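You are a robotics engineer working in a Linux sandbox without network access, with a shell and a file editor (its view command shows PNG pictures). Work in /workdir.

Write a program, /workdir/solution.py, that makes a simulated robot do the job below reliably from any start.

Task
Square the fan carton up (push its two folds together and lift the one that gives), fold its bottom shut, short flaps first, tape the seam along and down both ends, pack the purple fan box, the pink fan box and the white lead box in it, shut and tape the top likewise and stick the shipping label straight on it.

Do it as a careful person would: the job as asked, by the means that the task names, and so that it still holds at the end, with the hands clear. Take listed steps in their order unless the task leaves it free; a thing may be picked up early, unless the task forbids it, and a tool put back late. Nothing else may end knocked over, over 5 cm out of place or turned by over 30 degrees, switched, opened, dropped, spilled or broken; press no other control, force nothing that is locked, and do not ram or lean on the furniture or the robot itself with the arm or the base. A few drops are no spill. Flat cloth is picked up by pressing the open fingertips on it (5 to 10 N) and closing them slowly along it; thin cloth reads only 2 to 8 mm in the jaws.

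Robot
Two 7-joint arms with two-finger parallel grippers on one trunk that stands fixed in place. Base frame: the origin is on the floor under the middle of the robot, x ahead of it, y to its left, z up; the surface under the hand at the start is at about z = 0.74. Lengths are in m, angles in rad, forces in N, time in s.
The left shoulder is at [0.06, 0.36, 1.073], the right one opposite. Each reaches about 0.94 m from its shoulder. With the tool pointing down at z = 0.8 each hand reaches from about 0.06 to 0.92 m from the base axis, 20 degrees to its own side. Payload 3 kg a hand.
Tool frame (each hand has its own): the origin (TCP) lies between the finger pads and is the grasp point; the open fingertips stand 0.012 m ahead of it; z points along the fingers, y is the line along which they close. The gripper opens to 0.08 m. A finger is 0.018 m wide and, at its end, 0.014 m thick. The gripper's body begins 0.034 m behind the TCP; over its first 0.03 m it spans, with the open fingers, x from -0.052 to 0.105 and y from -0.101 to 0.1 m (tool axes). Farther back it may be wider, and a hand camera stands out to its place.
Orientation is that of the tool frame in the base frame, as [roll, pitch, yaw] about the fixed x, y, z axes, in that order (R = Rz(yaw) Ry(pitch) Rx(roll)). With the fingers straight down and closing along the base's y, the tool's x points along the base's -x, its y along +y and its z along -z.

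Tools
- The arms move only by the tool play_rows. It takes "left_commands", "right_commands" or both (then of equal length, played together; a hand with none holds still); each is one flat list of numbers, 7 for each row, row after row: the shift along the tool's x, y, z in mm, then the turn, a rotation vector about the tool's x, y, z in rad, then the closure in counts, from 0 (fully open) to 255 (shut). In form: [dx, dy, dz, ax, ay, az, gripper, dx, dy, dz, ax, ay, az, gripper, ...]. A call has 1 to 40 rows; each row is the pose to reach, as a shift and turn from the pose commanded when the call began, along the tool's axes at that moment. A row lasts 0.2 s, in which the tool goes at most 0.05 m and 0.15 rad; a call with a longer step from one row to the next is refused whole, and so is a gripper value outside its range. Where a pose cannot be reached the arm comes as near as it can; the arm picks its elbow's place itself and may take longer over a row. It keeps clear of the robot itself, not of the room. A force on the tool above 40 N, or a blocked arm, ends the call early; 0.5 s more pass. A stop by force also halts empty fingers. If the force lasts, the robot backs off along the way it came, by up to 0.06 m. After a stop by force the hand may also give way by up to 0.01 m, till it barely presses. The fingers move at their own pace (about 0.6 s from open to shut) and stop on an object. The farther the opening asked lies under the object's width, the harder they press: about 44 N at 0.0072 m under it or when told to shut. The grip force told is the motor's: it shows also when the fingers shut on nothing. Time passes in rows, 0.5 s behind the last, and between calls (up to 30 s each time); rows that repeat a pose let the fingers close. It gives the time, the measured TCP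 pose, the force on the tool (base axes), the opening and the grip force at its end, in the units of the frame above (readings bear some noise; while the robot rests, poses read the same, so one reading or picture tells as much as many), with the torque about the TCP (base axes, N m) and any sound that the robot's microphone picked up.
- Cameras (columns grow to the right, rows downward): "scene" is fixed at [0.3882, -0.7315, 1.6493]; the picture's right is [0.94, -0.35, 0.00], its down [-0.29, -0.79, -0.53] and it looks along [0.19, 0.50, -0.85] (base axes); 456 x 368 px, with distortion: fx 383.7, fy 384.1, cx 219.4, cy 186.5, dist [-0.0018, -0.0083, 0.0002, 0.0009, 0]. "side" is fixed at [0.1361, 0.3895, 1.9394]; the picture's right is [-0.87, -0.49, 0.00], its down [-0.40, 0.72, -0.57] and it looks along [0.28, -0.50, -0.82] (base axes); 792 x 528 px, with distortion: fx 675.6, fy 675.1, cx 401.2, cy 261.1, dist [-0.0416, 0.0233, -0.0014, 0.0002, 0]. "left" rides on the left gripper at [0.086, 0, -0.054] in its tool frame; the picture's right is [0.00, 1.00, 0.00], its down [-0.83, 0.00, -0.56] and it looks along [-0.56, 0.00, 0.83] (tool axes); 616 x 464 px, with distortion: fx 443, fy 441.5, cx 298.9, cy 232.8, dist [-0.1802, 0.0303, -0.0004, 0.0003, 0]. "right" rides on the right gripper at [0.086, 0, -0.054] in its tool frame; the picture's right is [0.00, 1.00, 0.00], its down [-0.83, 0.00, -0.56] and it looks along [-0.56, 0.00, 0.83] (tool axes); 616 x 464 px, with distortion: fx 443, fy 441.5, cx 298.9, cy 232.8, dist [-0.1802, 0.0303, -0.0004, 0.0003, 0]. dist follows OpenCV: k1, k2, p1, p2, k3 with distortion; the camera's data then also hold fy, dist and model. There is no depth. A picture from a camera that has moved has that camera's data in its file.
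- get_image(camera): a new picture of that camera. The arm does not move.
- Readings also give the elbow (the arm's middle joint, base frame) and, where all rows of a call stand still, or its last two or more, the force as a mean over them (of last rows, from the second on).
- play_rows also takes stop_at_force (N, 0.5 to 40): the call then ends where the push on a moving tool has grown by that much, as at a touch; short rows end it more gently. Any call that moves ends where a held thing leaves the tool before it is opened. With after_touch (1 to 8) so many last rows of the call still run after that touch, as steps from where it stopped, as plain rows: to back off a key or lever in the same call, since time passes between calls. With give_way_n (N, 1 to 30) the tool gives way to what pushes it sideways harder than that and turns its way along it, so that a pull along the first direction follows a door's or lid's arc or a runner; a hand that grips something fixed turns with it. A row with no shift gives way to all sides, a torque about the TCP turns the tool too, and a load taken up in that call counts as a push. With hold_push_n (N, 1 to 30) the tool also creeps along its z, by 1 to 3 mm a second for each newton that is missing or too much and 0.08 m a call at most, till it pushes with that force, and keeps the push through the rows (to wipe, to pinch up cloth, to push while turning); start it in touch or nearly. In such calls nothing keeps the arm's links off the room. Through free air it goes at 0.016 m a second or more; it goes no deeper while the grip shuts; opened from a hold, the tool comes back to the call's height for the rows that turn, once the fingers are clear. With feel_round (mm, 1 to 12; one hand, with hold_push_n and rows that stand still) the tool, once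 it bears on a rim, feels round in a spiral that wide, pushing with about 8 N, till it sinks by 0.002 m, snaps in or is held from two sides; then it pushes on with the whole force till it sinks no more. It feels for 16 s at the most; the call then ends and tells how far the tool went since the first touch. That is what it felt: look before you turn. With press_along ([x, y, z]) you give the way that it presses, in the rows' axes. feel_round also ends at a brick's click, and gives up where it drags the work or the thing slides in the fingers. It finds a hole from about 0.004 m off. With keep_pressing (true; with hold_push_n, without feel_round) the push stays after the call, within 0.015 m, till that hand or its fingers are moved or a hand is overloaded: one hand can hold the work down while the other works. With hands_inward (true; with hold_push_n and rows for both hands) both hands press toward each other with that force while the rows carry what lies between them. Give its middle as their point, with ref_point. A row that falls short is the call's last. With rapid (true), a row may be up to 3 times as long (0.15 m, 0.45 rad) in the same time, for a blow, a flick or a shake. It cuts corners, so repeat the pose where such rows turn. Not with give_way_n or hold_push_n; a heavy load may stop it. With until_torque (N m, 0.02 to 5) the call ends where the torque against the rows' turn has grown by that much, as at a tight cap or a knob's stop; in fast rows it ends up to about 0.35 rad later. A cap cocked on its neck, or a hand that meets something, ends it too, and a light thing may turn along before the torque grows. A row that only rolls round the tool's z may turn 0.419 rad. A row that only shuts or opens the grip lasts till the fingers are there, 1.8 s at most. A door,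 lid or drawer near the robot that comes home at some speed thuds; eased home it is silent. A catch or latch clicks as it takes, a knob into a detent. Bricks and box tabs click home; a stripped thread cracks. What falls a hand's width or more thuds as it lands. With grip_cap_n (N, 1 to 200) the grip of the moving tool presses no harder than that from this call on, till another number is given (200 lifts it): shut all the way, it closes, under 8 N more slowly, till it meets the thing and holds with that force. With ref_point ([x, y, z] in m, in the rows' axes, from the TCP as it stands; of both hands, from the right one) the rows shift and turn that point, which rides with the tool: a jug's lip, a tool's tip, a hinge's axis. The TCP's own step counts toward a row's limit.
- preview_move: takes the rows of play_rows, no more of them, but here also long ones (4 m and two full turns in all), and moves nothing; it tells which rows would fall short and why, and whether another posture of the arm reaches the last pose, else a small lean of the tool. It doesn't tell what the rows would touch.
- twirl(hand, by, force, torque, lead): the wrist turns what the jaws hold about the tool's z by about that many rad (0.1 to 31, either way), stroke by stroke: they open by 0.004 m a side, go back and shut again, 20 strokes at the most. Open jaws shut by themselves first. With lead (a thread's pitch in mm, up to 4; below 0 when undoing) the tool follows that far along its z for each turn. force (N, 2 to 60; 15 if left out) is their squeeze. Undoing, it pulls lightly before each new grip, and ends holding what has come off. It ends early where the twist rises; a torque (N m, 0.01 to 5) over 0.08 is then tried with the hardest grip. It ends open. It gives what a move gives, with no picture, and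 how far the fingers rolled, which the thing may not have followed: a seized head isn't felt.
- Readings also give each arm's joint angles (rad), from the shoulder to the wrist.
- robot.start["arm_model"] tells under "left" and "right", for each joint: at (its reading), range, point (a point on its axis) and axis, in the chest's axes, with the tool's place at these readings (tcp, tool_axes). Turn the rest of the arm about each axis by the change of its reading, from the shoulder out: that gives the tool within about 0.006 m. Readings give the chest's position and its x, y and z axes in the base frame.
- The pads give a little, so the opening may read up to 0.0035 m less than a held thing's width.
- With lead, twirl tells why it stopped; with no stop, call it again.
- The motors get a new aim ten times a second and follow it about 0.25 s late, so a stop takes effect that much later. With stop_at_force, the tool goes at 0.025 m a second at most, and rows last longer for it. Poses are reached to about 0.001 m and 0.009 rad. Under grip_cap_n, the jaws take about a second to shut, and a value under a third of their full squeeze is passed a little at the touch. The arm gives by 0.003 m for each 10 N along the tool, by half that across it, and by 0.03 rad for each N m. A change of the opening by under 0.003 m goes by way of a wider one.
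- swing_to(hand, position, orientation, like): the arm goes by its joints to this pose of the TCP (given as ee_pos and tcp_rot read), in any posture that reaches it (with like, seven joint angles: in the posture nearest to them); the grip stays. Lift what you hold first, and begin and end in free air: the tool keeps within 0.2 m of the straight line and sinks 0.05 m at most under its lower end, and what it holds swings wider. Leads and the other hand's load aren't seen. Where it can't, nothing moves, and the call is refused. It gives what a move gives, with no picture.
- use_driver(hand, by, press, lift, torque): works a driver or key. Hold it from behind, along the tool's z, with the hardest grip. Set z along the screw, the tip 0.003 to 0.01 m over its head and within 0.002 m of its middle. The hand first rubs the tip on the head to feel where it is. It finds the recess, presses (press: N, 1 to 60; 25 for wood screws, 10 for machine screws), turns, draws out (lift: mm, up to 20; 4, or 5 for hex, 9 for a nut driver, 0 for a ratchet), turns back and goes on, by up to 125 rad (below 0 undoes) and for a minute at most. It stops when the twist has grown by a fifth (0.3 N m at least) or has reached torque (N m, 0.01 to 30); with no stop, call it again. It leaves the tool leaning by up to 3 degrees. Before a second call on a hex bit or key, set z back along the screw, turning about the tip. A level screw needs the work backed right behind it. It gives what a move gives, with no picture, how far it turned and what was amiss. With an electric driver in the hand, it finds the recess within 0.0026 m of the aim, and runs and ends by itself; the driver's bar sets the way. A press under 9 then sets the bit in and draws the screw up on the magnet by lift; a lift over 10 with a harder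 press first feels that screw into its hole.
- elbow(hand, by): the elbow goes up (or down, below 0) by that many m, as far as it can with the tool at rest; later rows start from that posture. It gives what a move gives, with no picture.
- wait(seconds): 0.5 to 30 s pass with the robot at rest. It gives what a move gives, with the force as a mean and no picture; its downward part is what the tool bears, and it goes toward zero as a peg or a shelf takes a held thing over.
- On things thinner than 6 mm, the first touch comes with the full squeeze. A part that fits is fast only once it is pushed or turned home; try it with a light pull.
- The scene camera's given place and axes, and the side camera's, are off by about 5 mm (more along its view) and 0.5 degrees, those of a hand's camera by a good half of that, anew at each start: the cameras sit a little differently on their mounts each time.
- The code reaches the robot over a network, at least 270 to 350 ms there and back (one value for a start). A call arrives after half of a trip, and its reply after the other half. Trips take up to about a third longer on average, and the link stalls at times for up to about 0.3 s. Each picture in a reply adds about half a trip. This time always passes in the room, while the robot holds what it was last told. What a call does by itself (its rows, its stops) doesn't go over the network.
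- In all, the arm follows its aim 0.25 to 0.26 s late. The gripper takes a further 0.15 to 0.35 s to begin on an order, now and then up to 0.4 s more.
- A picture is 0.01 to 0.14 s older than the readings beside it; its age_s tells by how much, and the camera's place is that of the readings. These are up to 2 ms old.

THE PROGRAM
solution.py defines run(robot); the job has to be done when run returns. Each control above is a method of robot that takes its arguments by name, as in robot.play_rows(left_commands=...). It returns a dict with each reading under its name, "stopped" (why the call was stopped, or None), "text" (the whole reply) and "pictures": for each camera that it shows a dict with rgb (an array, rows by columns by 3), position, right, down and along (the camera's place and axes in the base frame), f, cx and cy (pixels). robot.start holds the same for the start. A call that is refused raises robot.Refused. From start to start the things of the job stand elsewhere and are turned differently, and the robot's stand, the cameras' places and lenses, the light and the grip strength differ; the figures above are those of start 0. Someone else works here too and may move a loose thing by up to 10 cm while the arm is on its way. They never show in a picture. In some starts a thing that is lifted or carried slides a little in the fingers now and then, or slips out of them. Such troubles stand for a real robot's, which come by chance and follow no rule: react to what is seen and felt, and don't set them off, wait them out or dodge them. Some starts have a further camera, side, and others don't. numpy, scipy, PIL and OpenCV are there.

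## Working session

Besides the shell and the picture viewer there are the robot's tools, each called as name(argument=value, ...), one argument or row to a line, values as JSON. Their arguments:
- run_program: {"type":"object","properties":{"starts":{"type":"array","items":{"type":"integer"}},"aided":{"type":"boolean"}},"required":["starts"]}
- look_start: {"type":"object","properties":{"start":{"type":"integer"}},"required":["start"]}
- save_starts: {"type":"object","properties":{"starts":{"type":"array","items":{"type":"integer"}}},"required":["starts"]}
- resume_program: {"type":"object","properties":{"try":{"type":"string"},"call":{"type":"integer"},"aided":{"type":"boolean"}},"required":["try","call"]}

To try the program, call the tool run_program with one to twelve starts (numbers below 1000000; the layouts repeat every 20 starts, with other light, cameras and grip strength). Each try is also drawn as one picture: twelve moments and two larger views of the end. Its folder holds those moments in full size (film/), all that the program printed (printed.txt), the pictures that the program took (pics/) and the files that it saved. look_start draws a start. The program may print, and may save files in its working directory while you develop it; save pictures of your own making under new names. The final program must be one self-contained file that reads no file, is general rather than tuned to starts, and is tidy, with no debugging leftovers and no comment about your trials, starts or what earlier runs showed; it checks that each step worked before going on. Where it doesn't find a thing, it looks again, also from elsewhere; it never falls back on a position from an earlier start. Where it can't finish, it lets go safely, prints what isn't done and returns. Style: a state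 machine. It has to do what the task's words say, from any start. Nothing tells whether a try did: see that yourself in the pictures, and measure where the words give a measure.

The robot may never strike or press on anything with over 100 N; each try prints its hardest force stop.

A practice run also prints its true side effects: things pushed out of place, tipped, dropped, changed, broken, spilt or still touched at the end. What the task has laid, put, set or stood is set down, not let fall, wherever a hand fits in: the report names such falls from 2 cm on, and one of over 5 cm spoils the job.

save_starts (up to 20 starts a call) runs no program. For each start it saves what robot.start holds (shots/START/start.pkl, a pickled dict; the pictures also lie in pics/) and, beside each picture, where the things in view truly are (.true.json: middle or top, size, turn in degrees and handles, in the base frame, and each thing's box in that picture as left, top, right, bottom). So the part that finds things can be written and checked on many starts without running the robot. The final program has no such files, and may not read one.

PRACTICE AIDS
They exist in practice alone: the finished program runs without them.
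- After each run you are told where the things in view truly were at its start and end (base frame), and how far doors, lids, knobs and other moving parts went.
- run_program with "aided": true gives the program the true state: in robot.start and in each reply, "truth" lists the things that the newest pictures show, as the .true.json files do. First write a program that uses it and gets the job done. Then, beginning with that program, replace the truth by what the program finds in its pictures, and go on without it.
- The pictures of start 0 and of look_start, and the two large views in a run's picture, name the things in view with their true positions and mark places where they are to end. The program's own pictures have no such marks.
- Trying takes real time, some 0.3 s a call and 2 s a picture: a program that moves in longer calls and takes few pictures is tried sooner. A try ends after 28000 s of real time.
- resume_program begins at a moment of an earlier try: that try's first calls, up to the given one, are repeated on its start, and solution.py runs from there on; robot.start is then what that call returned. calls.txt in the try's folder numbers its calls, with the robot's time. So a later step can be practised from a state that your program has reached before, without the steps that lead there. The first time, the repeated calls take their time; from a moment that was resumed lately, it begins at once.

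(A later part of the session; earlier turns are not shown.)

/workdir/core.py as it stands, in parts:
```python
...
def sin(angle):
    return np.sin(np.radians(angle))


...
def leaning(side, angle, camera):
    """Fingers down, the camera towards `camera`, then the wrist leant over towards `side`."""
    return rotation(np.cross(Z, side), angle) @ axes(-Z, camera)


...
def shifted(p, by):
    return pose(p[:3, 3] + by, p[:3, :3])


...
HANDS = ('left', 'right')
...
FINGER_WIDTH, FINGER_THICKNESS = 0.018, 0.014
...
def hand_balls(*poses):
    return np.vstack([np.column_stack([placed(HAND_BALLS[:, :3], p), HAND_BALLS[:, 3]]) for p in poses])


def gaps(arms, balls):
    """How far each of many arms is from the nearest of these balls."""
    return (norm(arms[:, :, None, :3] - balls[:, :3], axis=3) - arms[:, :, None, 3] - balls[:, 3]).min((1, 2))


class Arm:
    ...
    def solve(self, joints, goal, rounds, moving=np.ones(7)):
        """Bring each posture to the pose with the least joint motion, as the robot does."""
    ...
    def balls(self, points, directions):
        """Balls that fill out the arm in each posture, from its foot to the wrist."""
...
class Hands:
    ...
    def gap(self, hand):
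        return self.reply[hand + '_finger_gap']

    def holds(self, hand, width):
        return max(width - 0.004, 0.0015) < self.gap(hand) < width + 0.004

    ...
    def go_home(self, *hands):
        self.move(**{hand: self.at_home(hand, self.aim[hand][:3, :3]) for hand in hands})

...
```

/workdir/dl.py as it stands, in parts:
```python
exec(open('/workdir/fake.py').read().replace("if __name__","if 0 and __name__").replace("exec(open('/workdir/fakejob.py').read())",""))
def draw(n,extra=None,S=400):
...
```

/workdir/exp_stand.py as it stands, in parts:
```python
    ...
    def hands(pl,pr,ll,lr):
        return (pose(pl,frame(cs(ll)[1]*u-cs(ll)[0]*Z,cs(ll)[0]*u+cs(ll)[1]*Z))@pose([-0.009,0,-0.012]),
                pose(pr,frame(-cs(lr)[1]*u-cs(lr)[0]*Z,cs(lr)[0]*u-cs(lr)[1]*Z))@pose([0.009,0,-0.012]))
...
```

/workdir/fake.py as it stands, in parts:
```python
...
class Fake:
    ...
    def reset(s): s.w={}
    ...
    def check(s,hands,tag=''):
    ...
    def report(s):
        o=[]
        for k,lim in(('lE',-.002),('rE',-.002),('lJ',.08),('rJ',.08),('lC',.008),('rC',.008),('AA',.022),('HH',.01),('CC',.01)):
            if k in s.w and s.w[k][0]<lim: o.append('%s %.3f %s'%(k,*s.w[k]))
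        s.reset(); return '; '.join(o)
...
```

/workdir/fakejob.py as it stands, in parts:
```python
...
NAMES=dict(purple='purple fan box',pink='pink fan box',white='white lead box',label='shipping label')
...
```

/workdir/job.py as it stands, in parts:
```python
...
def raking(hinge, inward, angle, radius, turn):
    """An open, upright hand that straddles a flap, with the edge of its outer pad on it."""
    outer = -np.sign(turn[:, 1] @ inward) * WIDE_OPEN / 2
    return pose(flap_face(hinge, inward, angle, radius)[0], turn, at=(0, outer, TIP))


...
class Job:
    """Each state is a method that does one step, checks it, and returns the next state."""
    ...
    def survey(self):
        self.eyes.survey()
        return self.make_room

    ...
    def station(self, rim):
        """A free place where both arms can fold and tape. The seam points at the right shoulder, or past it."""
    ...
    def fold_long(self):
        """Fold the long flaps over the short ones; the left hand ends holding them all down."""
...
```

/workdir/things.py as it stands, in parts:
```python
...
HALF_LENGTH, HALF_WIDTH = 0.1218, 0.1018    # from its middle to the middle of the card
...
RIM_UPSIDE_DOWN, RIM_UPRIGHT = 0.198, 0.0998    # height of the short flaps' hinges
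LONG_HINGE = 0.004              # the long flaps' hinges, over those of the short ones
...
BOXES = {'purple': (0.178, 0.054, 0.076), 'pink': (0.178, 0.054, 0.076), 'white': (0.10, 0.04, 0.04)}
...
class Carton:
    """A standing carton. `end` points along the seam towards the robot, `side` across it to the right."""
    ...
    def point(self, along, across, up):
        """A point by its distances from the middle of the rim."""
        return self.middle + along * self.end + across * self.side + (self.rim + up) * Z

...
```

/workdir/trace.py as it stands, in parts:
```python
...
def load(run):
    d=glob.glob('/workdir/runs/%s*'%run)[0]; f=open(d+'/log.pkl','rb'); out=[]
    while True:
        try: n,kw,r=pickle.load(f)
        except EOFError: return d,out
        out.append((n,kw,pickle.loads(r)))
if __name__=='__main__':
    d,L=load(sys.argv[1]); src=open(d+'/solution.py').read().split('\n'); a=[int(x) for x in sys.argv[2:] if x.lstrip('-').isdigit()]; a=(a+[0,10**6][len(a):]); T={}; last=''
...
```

```bash
cd /workdir && export OMP_NUM_THREADS=1 OPENBLAS_NUM_THREADS=1; cat > t_fold.py <<'E'
"""fold_long alone, offline, with the carton off its station"""
import sys
args=sys.argv[1:]; sys.argv=sys.argv[:1]
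__name__='x'
exec(open('/workdir/fake.py').read())
__name__='__main__'
def case(a):
    n,top,dx,dy,da=a
    global table_edge
    r=Fake(n); j=r.job=Job(r); table_edge=lambda p:r.T['edge']-.006; r.open=True
    j.survey()
    if top: j.to_pack=[]; [r.obs.pop(NAMES[b]) for b in BOXES]
    c=j.station(RIM_UPRIGHT if top else RIM_UPSIDE_DOWN); j.carton=Carton(*(c.place+(dx,dy,da,0)),c.rim)
    j.hands.go_home('right'); r.reset()
    try: j.fold_long()
    except Trouble as e: return a,9,str(e)
    v=r.w['AA']; return a,v[0],v[1]+' | '+r.report()
case.__module__='__main__'
from multiprocessing import Pool
cases=[(int(n),top,*d) for n in args for top in (0,1) for d in ((0,0,0),(0,.02,11),(0,-.02,-6))]
with Pool(2) as p:
    for a,v,w in p.imap(case,cases): print(a,'%.3f'%v,w)
E
python3 - <<'E'
import sys
__name__='x'
exec(open('/workdir/fake.py').read())
from trace import load
d,L=load('058_start317')
r=Fake(17)
for k in (100,101):
    for h in HANDS: r.q[h]=np.array(L[k][2][h+'_joint angles']); r.gap[h]=L[k][2][h+'_finger_gap']
    r.reset(); r.check(HANDS); print(k,r.w['AA'],r.w['HH'])
E
timeout 500 python3 t_fold.py 17 18 6 5 1
```

```text
100 (np.float64(0.026613548953769495), 'l:h/knob') (np.float64(0.025703595135487416), 'l45/cam')
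101 (np.float64(0.016931583531167763), 'l:l7/f7') (np.float64(0.015109286049603168), 'r20/body')
(17, 0, 0, 0, 0) 0.017 l:l7/f7@fol379 | AA 0.017 l:l7/f7@fol379
(17, 0, 0, 0.02, 11) -0.012 l:l7/f7@fol379 | AA -0.012 l:l7/f7@fol379
(17, 0, 0, -0.02, -6) 0.028 l:h/knob@fol379 | 
(17, 1, 0, 0, 0) 0.025 l:l7/f7@fol379 | 
(17, 1, 0, 0.02, 11) -0.003 l:l7/f7@fol379 | AA -0.003 l:l7/f7@fol379
(17, 1, 0, -0.02, -6) 0.028 l:h/knob@fol379 | 
(18, 0, 0, 0, 0) 0.049 l:l7/f7@fol379 | 
(18, 0, 0, 0.02, 11) 0.020 l:l7/f14@fol379 | AA 0.020 l:l7/f14@fol379
(18, 0, 0, -0.02, -6) 0.058 l:l7/f7@fol379 | 
(18, 1, 0, 0, 0) 0.050 l:l7/f7@fol379 | 
(18, 1, 0, 0.02, 11) 0.036 l:l7/f14@fol379 | 
(18, 1, 0, -0.02, -6) 0.056 l:h/knob@fol378 | 
(6, 0, 0, 0, 0) 0.046 l:l7/f14@fol379 | 
(6, 0, 0, 0.02, 11) 0.030 l:l7/f14@fol379 | 
(6, 0, 0, -0.02, -6) 0.069 l:l7/f14@fol379 | 
(6, 1, 0, 0, 0) 0.070 l:h/knob@fol378 | 
(6, 1, 0, 0.02, 11) 0.055 l:l7/f14@fol379 | 
(6, 1, 0, -0.02, -6) 0.070 l:h/knob@fol378 | 
(5, 0, 0, 0, 0) 0.039 l:l7/f19@fol379 | 
(5, 0, 0, 0.02, 11) 0.020 l:wr/f14@fol379 | AA 0.020 l:wr/f14@fol379
(5, 0, 0, -0.02, -6) 0.046 l:l7/f19@fol379 | 
(5, 1, 0, 0, 0) 0.018 l:wr/f7@fol378 | lJ 0.050 j7@fol369; AA 0.018 l:wr/f7@fol378
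(5, 1, 0, 0.02, 11) 0.055 l:h/sh@fol369 | 
(5, 1, 0, -0.02, -6) 0.024 l:f0/sh@fol370 | 
(1, 0, 0, 0, 0) 0.020 l:wr/f7@fol378 | AA 0.020 l:wr/f7@fol378
(1, 0, 0, 0.02, 11) 0.000 l:wr/f14@fol378 | AA 0.000 l:wr/f14@fol378
(1, 0, 0, -0.02, -6) 0.031 l:wr/f7@fol378 | 
(1, 1, 0, 0, 0) 0.070 l:h/knob@fol378 | 
(1, 1, 0, 0.02, 11) 0.068 l:l7/f19@fol379 | 
(1, 1, 0, -0.02, -6) 0.070 l:h/knob@fol378 | 
```

```bash
cd /workdir && export OMP_NUM_THREADS=1 OPENBLAS_NUM_THREADS=1; cat > t_sw.py <<'E'
import sys
__name__='x'
exec(open('/workdir/fake.py').read())
r=Fake(17); j=Job(r); arm=j.hands.arms['right']
for place,rim in (((.644,-.121,199,90),.198),((.64,-.14,188,90),.198)):
  c=j.carton=Carton(*place,rim)
  straddle=j.holds()[1]; ob=hand_balls(shifted(straddle,Z*.03))
  for lean in (-10,0,12,24):
    hinge = c.point(-0.094, HALF_WIDTH, LONG_HINGE + FINGER_WIDTH / 2 * sin(lean))
    g=raking(hinge,-c.side,90,HALF_WIDTH-.04,leaning(-c.end,lean,c.end))
    seeds=np.array([[0,.7,s,1.4,-s*.8,1.2,.2] for s in np.linspace(-1.5,2.1,13)])
    q,e,P,A=arm.solve(seeds,g,40,moving=np.array([1,1,0,1,1,1,1]))
    B=arm.balls(P,A); m=np.minimum(q-arm.low,arm.high-q).min(1)
    print(place[2],lean,' '.join('%.0f(%.1f)'%(x*1000,mm) if ee<1e-3 else '--' for x,ee,mm in zip(gaps(B,ob),e,m)))
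    if lean==0: print('   elbows',' '.join('%.2f,%.2f'%tuple(p[1:]) for p in P[:,3]))
E
timeout 200 python3 t_sw.py
```

```text
199 -10 -11(0.4) -22(0.7) -48(0.9) -60(1.1) -46(1.1) -55(1.1) -51(1.1) -34(1.1) -32(0.9) -26(0.7) -21(0.4) -21(0.1) --
199 0 -28(0.4) -43(0.7) -41(0.8) -52(0.9) -44(0.9) -27(0.9) -24(0.9) -19(0.9) -9(0.8) 5(0.6) 9(0.4) 3(0.1) --
   elbows -0.11,1.14 -0.13,1.20 -0.16,1.23 -0.20,1.26 -0.23,1.27 -0.26,1.27 -0.30,1.27 -0.33,1.26 -0.36,1.23 -0.39,1.20 -0.41,1.14 -0.41,1.09 -0.39,1.06
199 12 -69(0.4) -76(0.5) -63(0.5) -36(0.5) -24(0.5) -16(0.5) -6(0.5) 4(0.5) 16(0.5) 19(0.5) 22(0.4) 18(0.2) 5(0.0)
199 24 -- -- -- -- -- -- -- -- -- -- -- -- --
188 -10 -15(0.4) -49(0.7) -62(1.0) -51(1.1) -55(1.2) -45(1.2) -32(1.2) -31(1.1) -23(1.0) -12(0.7) -5(0.4) -6(0.1) --
188 0 -28(0.4) -49(0.7) -60(0.9) -42(1.0) -22(1.0) -20(1.0) -14(1.0) -2(1.0) 11(0.9) 15(0.7) 19(0.4) 21(0.1) --
   elbows -0.11,1.15 -0.14,1.21 -0.17,1.25 -0.21,1.27 -0.25,1.28 -0.28,1.28 -0.31,1.28 -0.34,1.27 -0.38,1.25 -0.42,1.21 -0.44,1.15 -0.44,1.08 -0.41,1.06
188 12 -68(0.4) -56(0.6) -31(0.6) -22(0.6) -9(0.6) 7(0.6) 20(0.6) 25(0.6) 33(0.6) 41(0.6) 43(0.4) 39(0.2) 31(0.0)
188 24 -- -- -- -- -- -- -- -- -- -- -- -- --
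```

```bash
cd /workdir && export OMP_NUM_THREADS=1 OPENBLAS_NUM_THREADS=1; for d in runs/*/; do [ -f $d/log.pkl ] && echo -n "$(basename $d) "; done; echo; for s in 215 301 304 309 318; do echo == $s; timeout 120 python3 trace.py 058_start$s | grep -E "move\(left=poke\[1:\]|drawn_out|move\(right=rake\[1:\]|left=lifted" | cut -c1-170; done
```

```text
009_start6 010_start6 011_start6 012_start6 013_start6 014_start6 015_start6 016_start6 017_start6 018_start6 019_start6 020_start6 021_start6 022_start6 023_start6 024_start6 025_start6 026_start6 027_start6 028_start6 029_start6 030_start6 031_start6 032_start6 033_start6 034_start6 035_start6 036_start20 036_start21 036_start24 036_start32 037_start6 038_start6 039_start6 040_start22 040_start25 040_start26 040_start33 041_start22 041_start26 042_start22 042_start26 043_start22 044_start22 044_start26 046_start30 047_start41 047_start44 047_start53 047_start57 048_start28 048_start34 048_start39 048_start45 048_start61 048_start77 049_start20 049_start27 049_start28 049_start32 049_start33 049_start34 049_start38 049_start45 049_start61 049_start64 049_start77 050_start54 050_start6 051_start114 053_start14 053_start17 053_start27 053_start29 053_start38 053_start6 054_start14 054_start17 054_start6 054_start9 056_start12 056_start14 056_start17 056_start6 056_start9 058_start215 058_start301 058_start304 058_start309 058_start317 058_start318 
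== 215
87 move(left=poke[1:], speed=0.06)| L F1,-0,5 g0 R F-1,0,8 g80 | bbf=-13 btf=5 fbf=88 lbf=95 lw=88 rbf=94 c491,-79,891/-156/90 
88 move(right=[drawn_out, shifted(dra| L F-2,1,4 g0 R F0,-0,0 g80 | bbf=-7 btf=6 fbf=88 lbf=90 lw=89 rbf=90 c493,-81,891/-157/90 
93 move(right=rake[1:], speed=0.07)| L F1,-2,3 g0 R F1,2,9 g80 | bbf=79 btf=5 fbf=89 ftf=6 lbf=90 lw=88 rbf=90 c474,-63,891/-148/90 
95 move(left=lifted)| L F1,-0,-1 g0 R F1,1,11 g80 | bbf=83 fbf=88 ftf=5 lbf=90 lw=88 rbf=90 c475,-64,891/-148/90 
372 move(left=poke[1:], speed=0.06)| L F-3,1,4 g0 R F-1,1,7 g80 | bbf=90 btf=-16 fbf=90 ftf=87 lbf=90 ltf=95 lw=88 rbf=90 rtf=93 c378,-61,793/46/90 
373 move(right=[drawn_out, shifted(dra| L F-0,1,3 g0 R F1,1,-0 g80 | bbf=90 btf=-5 fbf=90 ftf=87 lbf=90 ltf=90 lw=88 rbf=90 rtf=90 c384,-62,792/45/90 
378 move(right=rake[1:], speed=0.07)| L F0,-2,4 g0 R F-1,2,5 g80 | bbf=90 btf=86 fbf=90 ftf=88 lbf=90 ltf=90 lw=88 rbf=90 rtf=90 c378,-62,793/47/90 
380 move(left=lifted)| L F0,-1,-0 g0 R F-3,0,8 g80 
== 301
85 move(left=poke[1:], speed=0.06)| L F1,-0,5 g0 R F-1,1,9 g80 | bbf=-14 btf=6 fbf=87 lbf=95 lw=89 rbf=94 c352,-4,891/-125/90 
86 move(right=[drawn_out, shifted(dra| L F-0,2,6 g0 R F-0,0,0 g80 | bbf=-9 btf=6 fbf=88 lbf=90 lw=90 rbf=90 c352,-4,891/-125/90 
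91 move(right=rake[1:], speed=0.07)| L F2,-2,4 g0 R F-2,1,5 g79 | bbf=87 btf=6 fbf=88 lbf=90 lw=88 rbf=90 c342,-3,891/-121/90 
93 move(left=lifted)| L F0,0,-0 g0 R F0,0,8 g79 | bbf=88 btf=6 fbf=89 lbf=90 lw=88 rbf=90 c343,-4,891/-121/90 
361 move(left=poke[1:], speed=0.06)| L F-3,-0,4 g0 R F1,2,6 g79 | bbf=90 btf=-16 fbf=90 ftf=88 lbf=90 ltf=94 lw=88 rbf=90 rtf=93 c273,8,793/61/90 
362 move(right=[drawn_out, shifted(dra| L F2,2,4 g0 R F1,0,-1 g80 | bbf=90 btf=-6 fbf=90 ftf=88 lbf=90 ltf=90 lw=88 rbf=90 rtf=90 c278,9,792/60/90 
367 move(right=rake[1:], speed=0.07)| L F-1,-1,4 g0 R F-3,2,4 g79 | bbf=90 btf=87 fbf=90 ftf=88 lbf=90 ltf=90 lw=88 rbf=90 rtf=90 c275,8,793/61/90 
369 move(left=lifted)| L F-0,0,-0 g0 R F-1,2,6 g79 | bbf=90 btf=88 fbf=90 ftf=88 lbf=90 ltf=90 lw=88 rbf=90 rtf=90 c275,8,793/61/90 
== 304
71 move(left=poke[1:], speed=0.06)| L F0,1,6 g0 R F-0,1,8 g80 | bbf=-12 btf=5 fbf=87 lbf=95 lw=89 rbf=93 c419,-58,891/-144/90 
72 move(right=[drawn_out, shifted(dra| L F-1,0,5 g0 R F-1,0,-1 g80 | bbf=-6 btf=6 fbf=87 lbf=90 lw=89 rbf=90 c419,-59,891/-144/90 
77 move(right=rake[1:], speed=0.07)| L F0,-1,4 g0 R F-1,1,10 g80 | bbf=80 btf=5 fbf=88 ftf=6 lbf=90 lw=88 rbf=90 c394,-44,891/-136/90 
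79 move(left=lifted)| L F-0,0,-0 g0 R F1,0,10 g80 | bbf=84 fbf=89 ftf=6 lbf=90 lw=88 rbf=90 c395,-45,891/-136/90 
332 move(left=poke[1:], speed=0.06)| L F-4,2,5 g0 R F-1,0,7 g80 | bbf=90 btf=-17 fbf=90 ftf=88 lbf=90 ltf=95 lw=89 rbf=90 rtf=93 c296,5,793/60/90 
333 move(right=[drawn_out, shifted(dra| L F2,2,3 g0 R F-1,-1,0 g80 | bbf=90 btf=-6 fbf=90 ftf=88 lbf=90 ltf=90 lw=89 rbf=90 rtf=90 c302,5,792/58/90 
338 move(right=rake[1:], speed=0.07)| L F-2,-1,4 g0 R F-2,1,5 g79 | bbf=90 btf=87 fbf=90 ftf=88 lbf=90 ltf=90 lw=89 rbf=90 rtf=90 c297,5,793/60/90 
340 move(left=lifted)| L F0,0,0 g0 R F-2,-0,7 g79 | bbf=90 btf=88 fbf=90 ftf=88 lbf=90 ltf=90 lw=89 rbf=90 rtf=90 c297,5,793/60/90 
== 309
87 move(left=poke[1:], speed=0.06)| L F1,-1,4 g0 R F-3,1,8 g80 | bbf=-12 btf=6 fbf=88 lbf=94 lw=89 rbf=93 c512,-128,891/-162/90 
88 move(right=[drawn_out, shifted(dra| L F0,1,5 g0 R F1,-0,-0 g80 | bbf=-7 btf=6 fbf=88 lbf=90 lw=90 rbf=90 c513,-130,891/-163/90 
93 move(right=rake[1:], speed=0.07)| L F1,-2,4 g0 R F1,3,10 g80 | bbf=81 btf=6 fbf=89 ftf=5 lbf=90 lw=88 rbf=90 c492,-109,891/-153/90 
95 move(left=lifted)| L F-2,1,0 g0 R F2,0,10 g80 | bbf=84 fbf=88 ftf=5 lbf=90 lw=88 rbf=90 c493,-111,891/-153/90 
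344 move(left=poke[1:], speed=0.06)| L F-3,2,4 g0 R F0,-1,8 g80 | bbf=90 btf=-17 fbf=90 ftf=88 lbf=90 ltf=94 lw=88 rbf=90 rtf=94 c487,-125,793/21/90 
345 move(right=[drawn_out, shifted(dra| L F2,-0,4 g0 R F0,0,1 g80 | bbf=90 btf=-7 fbf=90 ftf=87 lbf=90 ltf=90 lw=88 rbf=90 rtf=90 c494,-130,792/19/90 
350 move(right=rake[1:], speed=0.07)| L F-1,-0,4 g0 R F0,3,4 g80 | bbf=90 btf=87 fbf=90 ftf=88 lbf=90 ltf=90 lw=88 rbf=90 rtf=90 c489,-127,792/21/90 
352 move(left=lifted)| L F-0,1,0 g0 R F-2,3,7 g80 | bbf=90 btf=89 fbf=90 ftf=88 lbf=90 ltf=90 lw=88 rbf=90 rtf=90 c489,-127,792/21/90 
== 318
72 move(left=poke[1:], speed=0.06)| L F-0,-2,5 g0 R F-0,1,7 g80 | bbf=-12 btf=5 fbf=87 lbf=95 lw=88 rbf=93 c507,-84,891/-160/90 
73 move(right=[drawn_out, shifted(dra| L F-1,0,5 g0 R F0,-0,-0 g80 | bbf=-7 btf=6 fbf=87 lbf=90 lw=88 rbf=90 c508,-85,891/-160/90 
78 move(right=rake[1:], speed=0.07)| L F0,-2,4 g0 R F-1,2,6 g80 | bbf=86 btf=6 fbf=88 ftf=3 lbf=90 lw=88 rbf=90 c497,-74,891/-155/90 
80 move(left=lifted)| L F1,0,-1 g0 R F0,-1,8 g80 | bbf=88 fbf=89 lbf=90 lw=88 rbf=90 c498,-75,891/-155/90 
355 move(left=poke[1:], speed=0.06)| L F-1,3,5 g0 R F-0,0,8 g79 | bbf=90 btf=-18 fbf=90 ftf=88 lbf=90 ltf=95 lw=88 rbf=90 rtf=95 c498,-48,793/21/90 
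356 move(right=[drawn_out, shifted(dra| L F2,1,4 g0 R F-1,0,-0 g80 | bbf=90 btf=-8 fbf=90 ftf=88 lbf=90 ltf=90 lw=88 rbf=90 rtf=90 c505,-52,792/19/90 
361 move(right=rake[1:], speed=0.07)| L F-1,2,3 g0 R F-2,4,3 g79 | bbf=90 btf=87 fbf=90 ftf=88 lbf=90 ltf=90 lw=88 rbf=90 rtf=90 c500,-49,793/21/90 
363 move(left=lifted)| L F-0,1,-1 g0 R F-2,2,7 g79 | bbf=90 btf=88 fbf=90 ftf=88 lbf=90 ltf=90 lw=88 rbf=90 rtf=90 c500,-49,792/21/90 
```

```bash
cd /workdir && export OMP_NUM_THREADS=1 OPENBLAS_NUM_THREADS=1; cat exp_jam.py t_end2.py; for s in 215 301 304 309 318; do echo == $s; cat runs/058_start$s/printed.txt | cut -c1-200 | head -40; done
```

```text
def experiment(robot):
    import sys
    def pics(*cams):
        for cam in cams:
            try: robot.get_image(camera=cam)
            except robot.Refused: pass
    _roll=Job.roll_on_wall; sweeping=[]
    def roll(s,along,*st):
        r=_roll(s,along,*st)
        if not r and not sweeping: print('JAM',s.carton.place,s.hands.force('right')); pics('scene','side','left','right')
        return r
    Job.roll_on_wall=roll
    def sweep(s):
        sweeping.append(1); h=s.hands; c=s.carton; base=s.gun_grip; wall=OUTER_LENGTH+ROLLER+.002; L=s.end_lean
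        print('sweep',c.place,L); pics('scene','side')
        h.move(right=s.gun_pose(wall+.02,.0,L),speed=.06,spin=.4)
        for up,lean,yaw in [(-.018,L,0),(-.012,L,0),(-.008,L,0),(-.004,L,0),(0,L,0),(-.02,L,3),(-.02,L,-3),(-.02,L,6),(-.02,L,-6),(-.012,L,3),(-.012,L,-3),(-.018,-48,0),(-.012,-48,0),(-.004,-48,0)]:
            s.gun_grip=pose(turn=rotation(Y,yaw))@base
            try:
                wall=s.feel_wall(wall+.003,up,lean); F=[h.force('right')+4*Z]; M=h.torque('right')
                for k in range(4):
                    ok=s.roll_on_wall(wall,(up-.007*k,lean,.006+.0007*k)); F.append(h.force('right')+4*Z)
                    if not ok: break
                print(int(up*1000),lean,yaw,'w%.0f'%((wall-OUTER_LENGTH-ROLLER)*1000),' '.join('%.0f/%.0f'%(f@c.end,f[2]) for f in F))
            except Trouble as e:
                print(int(up*1000),lean,yaw,str(e)[:90]); h.shift(right=c.end*.01,speed=.04); h.bear(14,.017,left=-Z)
            h.shift(right=c.end*.012,speed=.04)
        s.gun_grip=base; h.move(right=s.tape_path(L)[-3:-1],speed=.06,spin=.4)
    _req=require
    def req(ok,why):
        _req(ok,why); s=sys._getframe(1).f_locals.get('self')
        if why=='the tape was not cut' and not s.to_pack and not sweeping: sweep(s)
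    globals()['require']=req
    def face_feeder(s): return None
    Job.face_feeder=face_feeder
    _run(robot)
"""t_end2.py RUN.. : forces (inward push, side, up), torque and nominal roller place in end_tape"""
import sys,glob
for f in ('core.py','things.py'): exec(open('/workdir/'+f).read())
from trace import load
for run in sys.argv[1:]:
    d,L=load(run); print(d[-12:]); o=''; T={}
    for i,(n,kw,r) in enumerate(L):
        w=[x[0] for x in kw.get('where',[])]
        if 'end_tape' in w and 'right_commands' in kw and isinstance(r,dict):
            P=pose(r['right_ee_pos'],Rotation.from_euler('xyz',r['right_tcp_rot']).as_matrix()); G=P@inv(GUN_GRIP); side=unit(G[:3,2]*[1,1,0]); end=np.cross(side,Z)
            if not o: p0=G[:3,3]; lid=TABLE+LID+(RIM_UPRIGHT if p0[2]<.89 else RIM_UPSIDE_DOWN)
            F=np.array(r['right_force']); M=np.array(r['right_moment']); q=G[:3,3]
            o+='%d %s in%.0f z%.0f L%.0f F%.0f,%.0f,%.0f M%.2f,%.2f g%.1f l%.0f %s%s| '%(i,w[0][:4],-(q-p0)@end*1000,(q[2]-lid)*1000,np.degrees(np.arccos(-G[2,0])),F@end,F@side,F[2]+4,M@side,M@G[:3,1],r['right_finger_gap']*1000,r['left_force'][2],''.join(x[0] for x in r.get('heard','').split(', ') if x),'STOP' if r['stopped'] else '')
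        elif o and 'end_tape' not in w: print(o); o=''
== 215
#121    pivot -0.6
#165 JAM [  0.5265  -0.1544 211.7483  86.2294] [-17.5 -11.9   6.2]
#227    taped True
#288    inside True
#318    inside True
#340    inside True
#409    pivot 0.0
#460 sweep [  0.454   -0.1311 226.7196  94.4647] -66
#486 -18 -66 0 w-10 4/0 5/0 10/3 5/1 8/2
#507 -12 -66 0 w-15 2/1 7/1 7/3 8/3 9/2
#526 -8 -66 0 w-22 3/0 5/0 8/3 8/3 7/4
#541 -4 -66 0 w-25 2/-1 4/0 7/0 4/1 7/2
#559 0 -66 0 w-32 2/0 3/-0 5/2 5/2 4/1
#580 -20 -66 3 w-40 2/1 3/0 5/1 5/0 4/1
#603 -20 -66 -3 w-50 2/-0 3/0 3/1 2/-1 3/0
#621 -20 -66 6 w-60 2/1 3/1 3/0 11/4 6/2
#644 -20 -66 -6 w-71 5/3 5/3 13/7 19/11
#669 -12 -66 3 w-81 4/2 5/3 13/8 23/14
#683 -12 -66 -3 w-84 4/3 8/5 16/10 27/18
#699 -18 -48 0 w-100 3/4 8/8 19/26
#708 -12 -48 0 w-103 2/2 6/-1 14/20
#718 -4 -48 0 w-105 3/1 7/-0 8/1 12/15 22/34
#749    taped True
#753 Not done: stick the label on.
== 301
#119    pivot 1.4
#196    taped True
#257    inside True
#287    inside True
#329    inside True
#396    pivot 1.0
#437 JAM [  0.3653  -0.0387 241.4899  88.4396] [ -6.1 -15.9   6.3]
#509 sweep [  0.3653  -0.0387 241.4899  88.4396] -66
#528 -18 -66 0 w-3 4/1 4/-0 6/1 7/3 7/2
#548 -12 -66 0 w-9 2/1 6/2 7/2 9/3 7/2
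#566 -8 -66 0 w-15 1/-1 6/1 8/2 6/1 7/2
#585 -4 -66 0 w-21 2/-0 7/0 7/2 7/2 7/2
#606 0 -66 0 w-29 2/1 6/1 9/3 7/1 8/3
#627 -20 -66 3 w-37 2/-0 7/1 8/2 8/2 9/3
#637 -20 -66 -3 w-36 3/0 6/1 8/3 8/2 8/2
#649 -20 -66 6 w-37 2/0 6/0 8/2 8/2 8/1
#658 -20 -66 -6 w-35 3/0 7/1 9/1 6/1 7/2
#673 -12 -66 3 w-39 2/1 7/1 8/2 10/3 8/3
#683 -12 -66 -3 w-37 3/1 7/2 8/2 10/3 9/2
#692 -18 -48 0 w-35 3/-0 6/-0 6/2 13/10 16/13
#700 -12 -48 0 w-32 3/1 4/1 6/1 6/2 12/7
#710 -4 -48 0 w-30 3/0 5/0 6/1 5/0 5/1
#741    taped True
#745 Not done: stick the label on.
== 304
#107    pivot 0.0
#187    taped True
#248    inside True
#278    inside True
#300    inside True
#360   start_tape failed: a move was cut short: stopped in row 9 (right hand): the held thing left the tool; the commanded pose is now the measured one
#372    gun_attitude overturned
#397    gun_attitude upright
#414    pivot 1.8
#468 sweep [  0.3858  -0.0455 240.1579  92.491 ] -66
#492 -18 -66 0 w-7 3/0 8/-2 11/3 14/3 14/1
#504 -12 -66 0 w-8 4/1 8/-2 14/4 17/5 16/3
#516 -8 -66 0 w-10 4/-0 11/-1 18/6 27/14
#528 -4 -66 0 w-10 4/1 13/3 14/2 24/12
#540 0 -66 0 w-12 5/1 1/2 1/8 6/12 1/10
#548 -20 -66 3 w-9 4/1 8/-2 14/4 16/4 16/3
#559 -20 -66 -3 w-9 4/2 8/-2 14/4 14/3 19/6
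#570 -20 -66 6 w-8 3/0 10/-1 17/5 17/4 18/6
#583 -20 -66 -6 w-10 4/2 9/-1 15/3 17/4 18/5
#595 -12 -66 3 w-11 4/0 9/-0 19/8
#605 -12 -66 -3 w-10 2/0 10/-0 16/6 28/15
#613 -18 -48 0 w-9 2/1 6/0 8/2 9/2 9/2
#624 -12 -48 0 w-9 3/0 8/0 8/2 10/2 8/2
#632 -4 -48 0 w-11 3/1 8/7 21/26
#663    taped True
#667 Not done: stick the label on.
== 309
#123    pivot -1.2
#199    taped True
#260    inside True
#290    inside True
#312    inside True
#381    pivot -0.7
#427 sweep [  0.5269  -0.2215 200.5716  93.8232] -60
#446 -18 -60 0 w-5 3/-0 8/-0 9/2 10/1 11/2
#460 -12 -60 0 w-7 2/0 8/-0 8/2 11/2 11/2
#468 -8 -60 0 w-7 3/0 7/-1 19/11
#479 -4 -60 0 w-8 3/-1 7/-0 14/6 20/12
#490 0 -60 0 w-11 4/0 8/3 20/15
#497 -20 -60 3 w-8 4/0 8/0 11/4 11/4 10/3
#508 -20 -60 -3 w-8 3/-0 9/1 11/3 11/3 10/3
#519 -20 -60 6 w-8 2/0 8/0 10/2 9/2 11/4
#529 -20 -60 -6 w-8 2/-1 7/-0 12/4 10/3 11/3
#539 -12 -60 3 w-8 3/0 7/1 10/3 12/4 9/2
#550 -12 -60 -3 w-8 3/0 8/-0 10/2 10/3 10/3
#563 -18 -48 0 w-9 2/-0 6/-1 7/2 8/2 8/2
#573 -12 -48 0 w-9 2/-0 4/-0 7/1 8/2 6/2
#581 -4 -48 0 w-10 2/0 7/2 19/19
#612    taped True
#616 Not done: stick the label on.
== 318
#101   fetch_gun failed: a move was cut short: stopped in row 7 (right hand): the held thing left the tool; the commanded pose is now the measured one
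#113    gun_attitude upright
#130    pivot -0.6
#210    taped True
#271    inside True
#301    inside True
#323    inside True
#390    pivot -0.8
#437 sweep [  0.5402  -0.1428 201.3529  93.9964] -66
#456 -18 -66 0 w-2 2/0 5/-0 7/3 7/2 9/2
#476 -12 -66 0 w-9 2/0 7/2 8/2 8/2 8/2
#495 -8 -66 0 w-15 4/1 7/2 6/2 6/2 7/2
#516 -4 -66 0 w-23 3/0 6/-0 7/2 8/2 7/2
#535 0 -66 0 w-29 2/1 7/1 8/2 8/3 9/2
#548 -20 -66 3 w-31 1/-0 6/1 7/2 9/3 7/1
#561 -20 -66 -3 w-31 2/-1 7/0 8/2 7/1 8/2
#570 -20 -66 6 w-29 3/-1 7/2 7/2 8/3 7/2
#581 -20 -66 -6 w-28 2/0 6/0 7/1 7/2 8/2
#595 -12 -66 3 w-30 1/-0 4/0 8/2 8/2 8/3
#608 -12 -66 -3 w-32 2/-1 7/0 9/2 6/1 8/2
#615 -18 -48 0 w-29 3/0 6/1 6/2 7/2 9/6
#623 -12 -48 0 w-26 4/2 5/-1 6/1 5/2 6/1
#631 -4 -48 0 w-25 3/-0 5/2 7/2 6/3 5/1
#662    taped True
#666 Not done: stick the label on.
```

```bash
cd /workdir && export OMP_NUM_THREADS=1 OPENBLAS_NUM_THREADS=1; sed -i "s/if 'end_tape' in w and 'right_commands'/if 'end_tape' in w and 'sweep' not in w and 'right_commands'/" t_end2.py; timeout 300 python3 t_end2.py 058_start215 058_start301 058_start304 | sed 's/ M[-0-9.,]* / /g; s/ l[0-9-]* / /g' | cut -c1-2600
```

```text
058_start215
145 end_ in0 z-3 L66 F0,0,-0 g22.0 | 146 feel in1 z-12 L66 F-0,-0,0 g22.0 | 147 feel in1 z-12 L66 F0,0,0 g22.0 | 148 feel in1 z-13 L66 F-1,1,-1 g22.0 | 149 feel in3 z-12 L66 F1,0,-1 g22.0 | 150 feel in4 z-12 L66 F0,0,-1 g22.0 | 151 feel in5 z-12 L66 F0,0,0 g22.0 | 152 feel in6 z-12 L66 F0,0,0 g22.0 | 153 feel in6 z-12 L66 F-0,-1,0 g22.0 | 154 feel in7 z-12 L66 F1,-1,1 g22.0 | 155 feel in8 z-12 L66 F0,-0,-1 g22.0 | 156 feel in9 z-12 L66 F0,0,-0 g22.0 | 157 feel in9 z-12 L66 F-0,-0,0 g22.0 | 158 feel in11 z-12 L66 F-1,0,-0 g22.0 | 159 feel in11 z-12 L66 F0,-0,1 g22.0 | 160 feel in12 z-12 L66 F2,-0,-0 g22.0 | 161 feel in11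 z-12 L66 F3,0,1 g22.0 r| 162 feel in12 z-12 L66 F5,-0,2 g22.0 | 163 roll in17 z-5 L69 F7,1,2 g22.7 | 164 roll in16 z-8 L69 F15,0,7 g22.4 | 165 roll in16 z-13 L70 F21,2,10 g21.8 | 170 end_ in1 z-14 L70 F-1,-1,-0 g21.8 | 171 feel in1 z-18 L66 F0,-0,-1 g21.8 | 172 feel in2 z-18 L66 F0,-0,-1 g21.8 | 173 feel in2 z-19 L66 F-1,1,-0 g21.8 | 174 feel in3 z-19 L66 F0,-0,1 g21.8 | 175 feel in5 z-19 L66 F-1,-1,0 g21.8 | 176 feel in5 z-19 L66 F1,0,0 g21.8 | 177 feel in6 z-20 L66 F0,-0,0 g21.8 | 178 feel in6 z-20 L66 F0,-1,1 g21.8 | 179 feel in7 z-20 L66 F-1,0,-0 g21.8 | 180 feel in7 z-20 L66 F0,1,-1 g21.8 | 181 feel in10 z-20 L66 F-1,1,-0 g21.8 | 182 feel in10 z-20 L66 F0,-0,-0 g21.8 | 183 feel in11 z-19 L66 F-0,0,0 g21.8 | 184 feel in11 z-20 L66 F-1,-1,0 g21.8 | 185 feel in13 z-19 L66 F0,1,-0 g21.8 | 186 feel in13 z-19 L66 F-0,-0,-1 g21.8 | 187 feel in15 z-19 L66 F-0,-1,0 g21.8 | 188 feel in14 z-20 L66 F2,1,0 g21.8 | 189 feel in14 z-20 L66 F2,0,0 g21.8 | 190 roll in20 z-14 L68 F7,1,1 g22.5 | 191 roll in20 z-17 L69 F7,1,2 g22.9 r| 192 roll in20 z-21 L69 F9,1,1 g22.9 | 193 roll in21 z-26 L70 F9,1,2 g23.1 | 194 roll in21 z-30 L70 F10,1,4 g23.1 | 195 roll in22 z-35 L70 F9,1,3 g23.1 r| 196 roll in23 z-39 L71 F9,1,3 g23.2 | 197 roll in22 z-49 L37 F1,-0,-0 g23.3 s| 198 end_ in-21 z61 L10 F0,0,-1 g21.7 | 
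432 end_ in0 z-4 L66 F0,0,0 g22.2 | 433 feel in1 z-13 L66 F0,0,0 g22.2 | 434 feel in2 z-12 L66 F-0,-0,1 g22.2 | 435 feel in3 z-12 L66 F-0,-1,-0 g22.2 | 436 feel in3 z-13 L66 F1,-1,0 g22.2 | 437 feel in4 z-13 L66 F-0,0,-0 g22.2 | 438 feel in4 z-13 L66 F1,-0,0 g22.2 | 439 feel in6 z-13 L66 F-0,1,-0 g22.2 | 440 feel in6 z-13 L66 F0,0,1 g22.2 | 441 feel in7 z-12 L66 F-0,0,-0 g22.2 | 442 feel in7 z-14 L66 F0,0,-0 g22.2 | 443 feel in8 z-14 L66 F0,0,-0 g22.2 | 444 feel in9 z-13 L66 F-1,0,0 g22.2 | 445 feel in10 z-13 L66 F-0,0,-1 g22.2 | 446 feel in10 z-13 L66 F-1,-1,-0 g22.2 | 447 feel in10 z-13 L66 F-0,0,1 g22.2 | 448 feel in11 z-12 L66 F0,1,1 g22.2 | 449 feel in11 z-12 L66 F-0,0,-0 g22.2 | 450 feel in12 z-12 L66 F2,-0,2 g21.8 r| 451 feel in12 z-12 L66 F5,-1,2 g21.8 | 452 roll in17 z-5 L68 F7,-1,2 g22.7 | 453 roll in16 z-8 L69 F17,-2,9 g22.4 | 454 roll in17 z-13 L70 F17,-2,8 g22.0 | 455 roll in20 z-23 L69 F6,-1,1 g22.4 r| 456 roll in20 z-28 L70 F7,-1,0 g22.4 | 457 roll in21 z-34 L70 F6,0,0 g22.4 | 458 roll in21 z-39 L71 F5,-0,1 g22.4 r| 459 roll in19 z-50 L36 F2,-1,0 g22.6 srs| 460 end_ in-21 z61 L10 F1,0,0 g22.0 | 
058_start301
143 end_ in0 z-3 L66 F0,-0,0 g21.9 | 144 feel in-0 z-12 L66 F-0,1,-0 g21.9 | 145 feel in1 z-13 L66 F-0,1,0 g21.9 | 146 feel in1 z-12 L66 F0,1,0 g21.9 | 147 feel in3 z-12 L66 F-0,-0,-0 g21.9 | 148 feel in4 z-11 L66 F-0,-0,-0 g21.9 | 149 feel in5 z-12 L66 F0,-0,-0 g21.9 | 150 feel in6 z-12 L66 F0,-1,0 g21.9 | 151 feel in7 z-12 L66 F0,0,0 g21.9 | 152 feel in8 z-12 L66 F-0,-0,-0 g21.9 | 153 feel in9 z-13 L66 F1,-0,-0 g21.9 r| 154 feel in9 z-13 L66 F0,-0,0 g21.9 | 155 feel in9 z-13 L66 F1,-0,0 g21.9 | 156 feel in9 z-13 L66 F2,0,-1 g21.9 | 157 feel in9 z-13 L66 F2,-0,0 g21.9 | 158 feel in9 z-13 L66 F3,-1,0 g21.9 | 159 roll in14 z-5 L68 F7,-1,1 g22.8 | 160 roll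 in15 z-10 L69 F9,-0,3 g22.9 | 161 roll in15 z-16 L69 F8,-1,2 g22.9 r| 162 roll in16 z-21 L70 F9,0,1 g23.0 | 163 roll in17 z-27 L70 F8,-1,2 g23.2 | 164 roll in17 z-31 L71 F8,-1,2 g23.3 r| 165 roll in17 z-38 L71 F8,-0,2 g23.3 | 166 roll in15 z-49 L36 F-1,1,0 g23.7 | 167 end_ in-22 z59 L10 F0,0,1 g22.1 s| 
419 end_ in0 z-3 L66 F-0,-0,0 g22.0 | 420 feel in-0 z-13 L66 F1,1,1 g22.0 | 421 feel in1 z-13 L66 F-1,-1,-0 g22.0 | 422 feel in2 z-12 L66 F-0,1,0 g22.0 | 423 feel in3 z-13 L66 F1,-1,-0 g22.0 | 424 feel in4 z-13 L66 F-0,0,0 g22.0 | 425 feel in4 z-12 L66 F-0,0,0 g22.0 | 426 feel in5 z-13 L66 F0,-1,0 g22.0 | 427 feel in6 z-13 L66 F2,-0,1 g22.0 | 428 feel in7 z-13 L66 F-2,-1,-1 g22.0 | 429 feel in7 z-13 L66 F1,0,-1 g22.0 | 430 feel in8 z-13 L66 F1,0,-0 g22.0 | 431 feel in10 z-13 L66 F0,-0,1 g22.0 | 432 feel in11 z-13 L66 F-1,1,-1 g22.0 | 433 feel in11 z-13 L66 F1,0,2 g22.0 r| 434 feel in11 z-13 L66 F2,0,1 g22.0 | 435 feel in11 z-13 L66 F5,0,2 g22.0 | 436 roll in16 z-6 L69 F8,2,2 g23.0 | 437 roll in15 z-7 L69 F17,3,10 g22.7 | 442 end_ in0 z-9 L70 F0,1,-1 g22.7 | 443 feel in1 z-19 L66 F-0,-0,-1 g22.7 | 444 feel in2 z-19 L66 F0,-0,0 g22.7 | 445 feel in3 z-18 L66 F0,-1,0 g22.7 | 446 feel in3 z-19 L66 F0,-1,0 g22.7 | 447 feel in5 z-18 L66 F-0,-0,0 g22.7 | 448 feel in5 z-19 L66 F-0,0,-1 g22.7 | 449 feel in7 z-19 L66 F0,0,-0 g22.7 | 450 feel in7 z-19 L66 F0,-0,-0 g22.7 | 451 feel in8 z-20 L66 F1,1,-0 g22.7 | 452 feel in9 z-19 L66 F1,1,0 g22.7 | 453 feel in10 z-19 L66 F0,-1,1 g22.7 | 454 feel in10 z-19 L66 F-0,0,-0 g22.7 | 455 feel in11 z-19 L66 F0,-0,-0 g22.7 | 456 feel in12 z-19 L66 F0,-0,-1 g22.7 | 457 feel in13 z-19 L66 F0,-0,-0 g22.7 | 458 feel in14 z-19 L66 F0,-0,0 g22.7 | 459 feel in14 z-19 L66 F1,0,-1 g22.7 | 460 feel in14 z-19 L66 F2,-0,1 g22.7 r| 461 feel in14 z-19 L66 F2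,1,1 g22.7 | 462 feel in15 z-19 L66 F2,1,0 g22.7 | 463 feel in15 z-20 L66 F3,-1,1 g22.7 | 464 roll in19 z-13 L68 F8,1,2 g23.2 | 465 roll in20 z-16 L69 F8,1,2 g23.5 | 466 roll in20 z-21 L69 F10,1,2 g23.6 | 467 roll in22 z-26 L70 F9,1,2 g23.9 | 468 roll in23 z-30 L70 F5,-0,0 g24.0 r| 469 roll in23 z-34 L70 F6,1,1 g24.1 | 470 roll in23 z-38 L71 F9,0,4 g24.1 sr| 471 end_ in6 z-36 L71 F-0,-0,0 g24.1 | 472 feel in1 z-20 L66 F-0,-0,0 g24.1 | 473 feel in2 z-19 L66 F0,0,0 g24.1 | 474 feel in2 z-20 L66 F0,-0,-0 g24.1 | 475 feel in3 z-19 L66 F-0,1,-1 g24.1 | 476 feel in4 z-20 L66 F0,0,1 g24.1 | 477 feel in5 z-19 L66 F0,1,0 g24.1 | 478 feel in6 z-19 L66 F-0,0,-0 g24.1 | 479 feel in6 z-20 L66 F-1,-0,0 g24.1 | 480 feel in7 z-20 L66 F-1,1,0 g24.1 | 481 feel in7 z-20 L66 F1,0,-0 g24.1 | 482 feel in9 z-20 L66 F0,-0,0 g24.1 | 483 feel in10 z-19 L66 F-0,-0,-0 g24.1 | 484 feel in12 z-20 L66 F0,-0,-0 g24.1 | 485 feel in12 z-20 L66 F0,1,0 g24.1 | 486 feel in13 z-19 L66 F-0,-0,-0 g24.1 | 487 feel in14 z-20 L66 F0,-1,0 g24.1 | 488 feel in14 z-19 L66 F-1,0,-1 g24.1 | 489 feel in16 z-20 L66 F0,1,0 g24.1 | 490 feel 
058_start304
130 end_ in0 z-3 L66 F0,1,0 g21.8 | 131 feel in-1 z-12 L66 F-0,-0,0 g21.8 | 132 feel in0 z-12 L66 F0,0,0 g21.8 | 133 feel in1 z-12 L66 F0,0,-1 g21.8 | 134 feel in2 z-12 L66 F-0,0,-0 g21.8 | 135 feel in3 z-13 L66 F-1,-0,-0 g21.8 | 136 feel in3 z-13 L66 F1,-1,-1 g21.8 | 137 feel in4 z-12 L66 F-1,-0,1 g21.8 | 138 feel in4 z-12 L66 F1,0,0 g21.8 | 139 feel in5 z-13 L66 F-0,0,-0 g21.8 | 140 feel in6 z-13 L66 F0,-1,-0 g21.8 | 141 feel in7 z-13 L66 F1,-0,0 g21.8 | 142 feel in7 z-13 L66 F0,-0,-0 g21.8 | 143 feel in8 z-13 L66 F0,0,0 g21.8 | 144 feel in9 z-13 L66 F0,-0,-0 g21.8 | 145 feel in9 z-13 L66 F0,0,0 g21.8 | 146 feel in10 z-13 L66 F-0,0,1 g21.8 | 147 feel in10 z-13 L66 F1,0,0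 g21.8 | 148 feel in11 z-14 L66 F-0,-0,-0 g21.8 | 149 feel in11 z-14 L65 F4,-0,0 g21.8 r| 150 roll in14 z-9 L67 F7,1,-3 g22.2 | 151 roll in14 z-12 L68 F11,1,2 g22.2 | 152 roll in15 z-18 L69 F13,1,3 g22.2 r| 153 roll in15 z-24 L69 F12,-0,2 g22.2 | 154 roll in16 z-30 L69 F14,0,2 g22.2 | 155 roll in16 z-36 L69 F11,-0,-1 g22.3 | 156 roll in17 z-41 L70 F14,1,2 g22.3 r| 157 roll in17 z-50 L36 F2,0,-1 g22.6 s| 158 end_ in-21 z60 L11 F1,0,-0 g21.9 | 
439 end_ in0 z-4 L66 F-1,1,0 g22.0 | 440 feel in-0 z-12 L66 F-0,-0,-1 g22.0 | 441 feel in1 z-13 L66 F0,1,-0 g22.0 | 442 feel in2 z-12 L66 F-1,-1,1 g22.0 | 443 feel in2 z-12 L66 F-0,-0,-1 g22.0 | 444 feel in2 z-12 L66 F0,0,-1 g22.0 | 445 feel in3 z-12 L66 F0,0,1 g22.0 | 446 feel in4 z-13 L66 F-0,-0,-0 g22.0 | 447 feel in6 z-13 L66 F0,-0,-0 g22.0 | 448 feel in6 z-13 L66 F-0,0,-0 g22.0 | 449 feel in7 z-13 L66 F0,0,-0 g22.0 | 450 feel in8 z-12 L66 F-0,0,-1 g22.0 | 451 feel in9 z-13 L66 F-0,0,0 g22.0 | 452 feel in9 z-12 L66 F-0,0,0 g22.0 | 453 feel in11 z-12 L66 F-0,-0,1 g22.0 | 454 feel in11 z-12 L66 F0,-1,0 g22.0 | 455 feel in12 z-13 L66 F0,0,-0 g22.0 | 456 feel in12 z-12 L66 F1,1,-0 g22.0 | 457 feel in12 z-13 L66 F3,0,2 g22.0 r| 458 feel in12 z-13 L66 F3,0,2 g22.0 | 459 feel in12 z-13 L66 F5,-0,2 g22.0 | 460 roll in15 z-8 L68 F10,-0,-0 g22.2 | 461 roll in15 z-9 L69 F18,0,8 g22.2 | 462 roll in16 z-18 L69 F12,1,1 g22.1 | 463 roll in16 z-25 L69 F11,1,2 g22.1 r| 464 roll in16 z-30 L69 F13,0,2 g22.1 | 465 roll in17 z-35 L70 F13,0,2 g22.2 | 466 roll in17 z-41 L70 F10,1,1 g22.4 r| 467 roll in17 z-49 L36 F3,-0,-1 g22.7 srs| 468 end_ in-22 z59 L10 F-0,0,-1 g21.9 | 
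```

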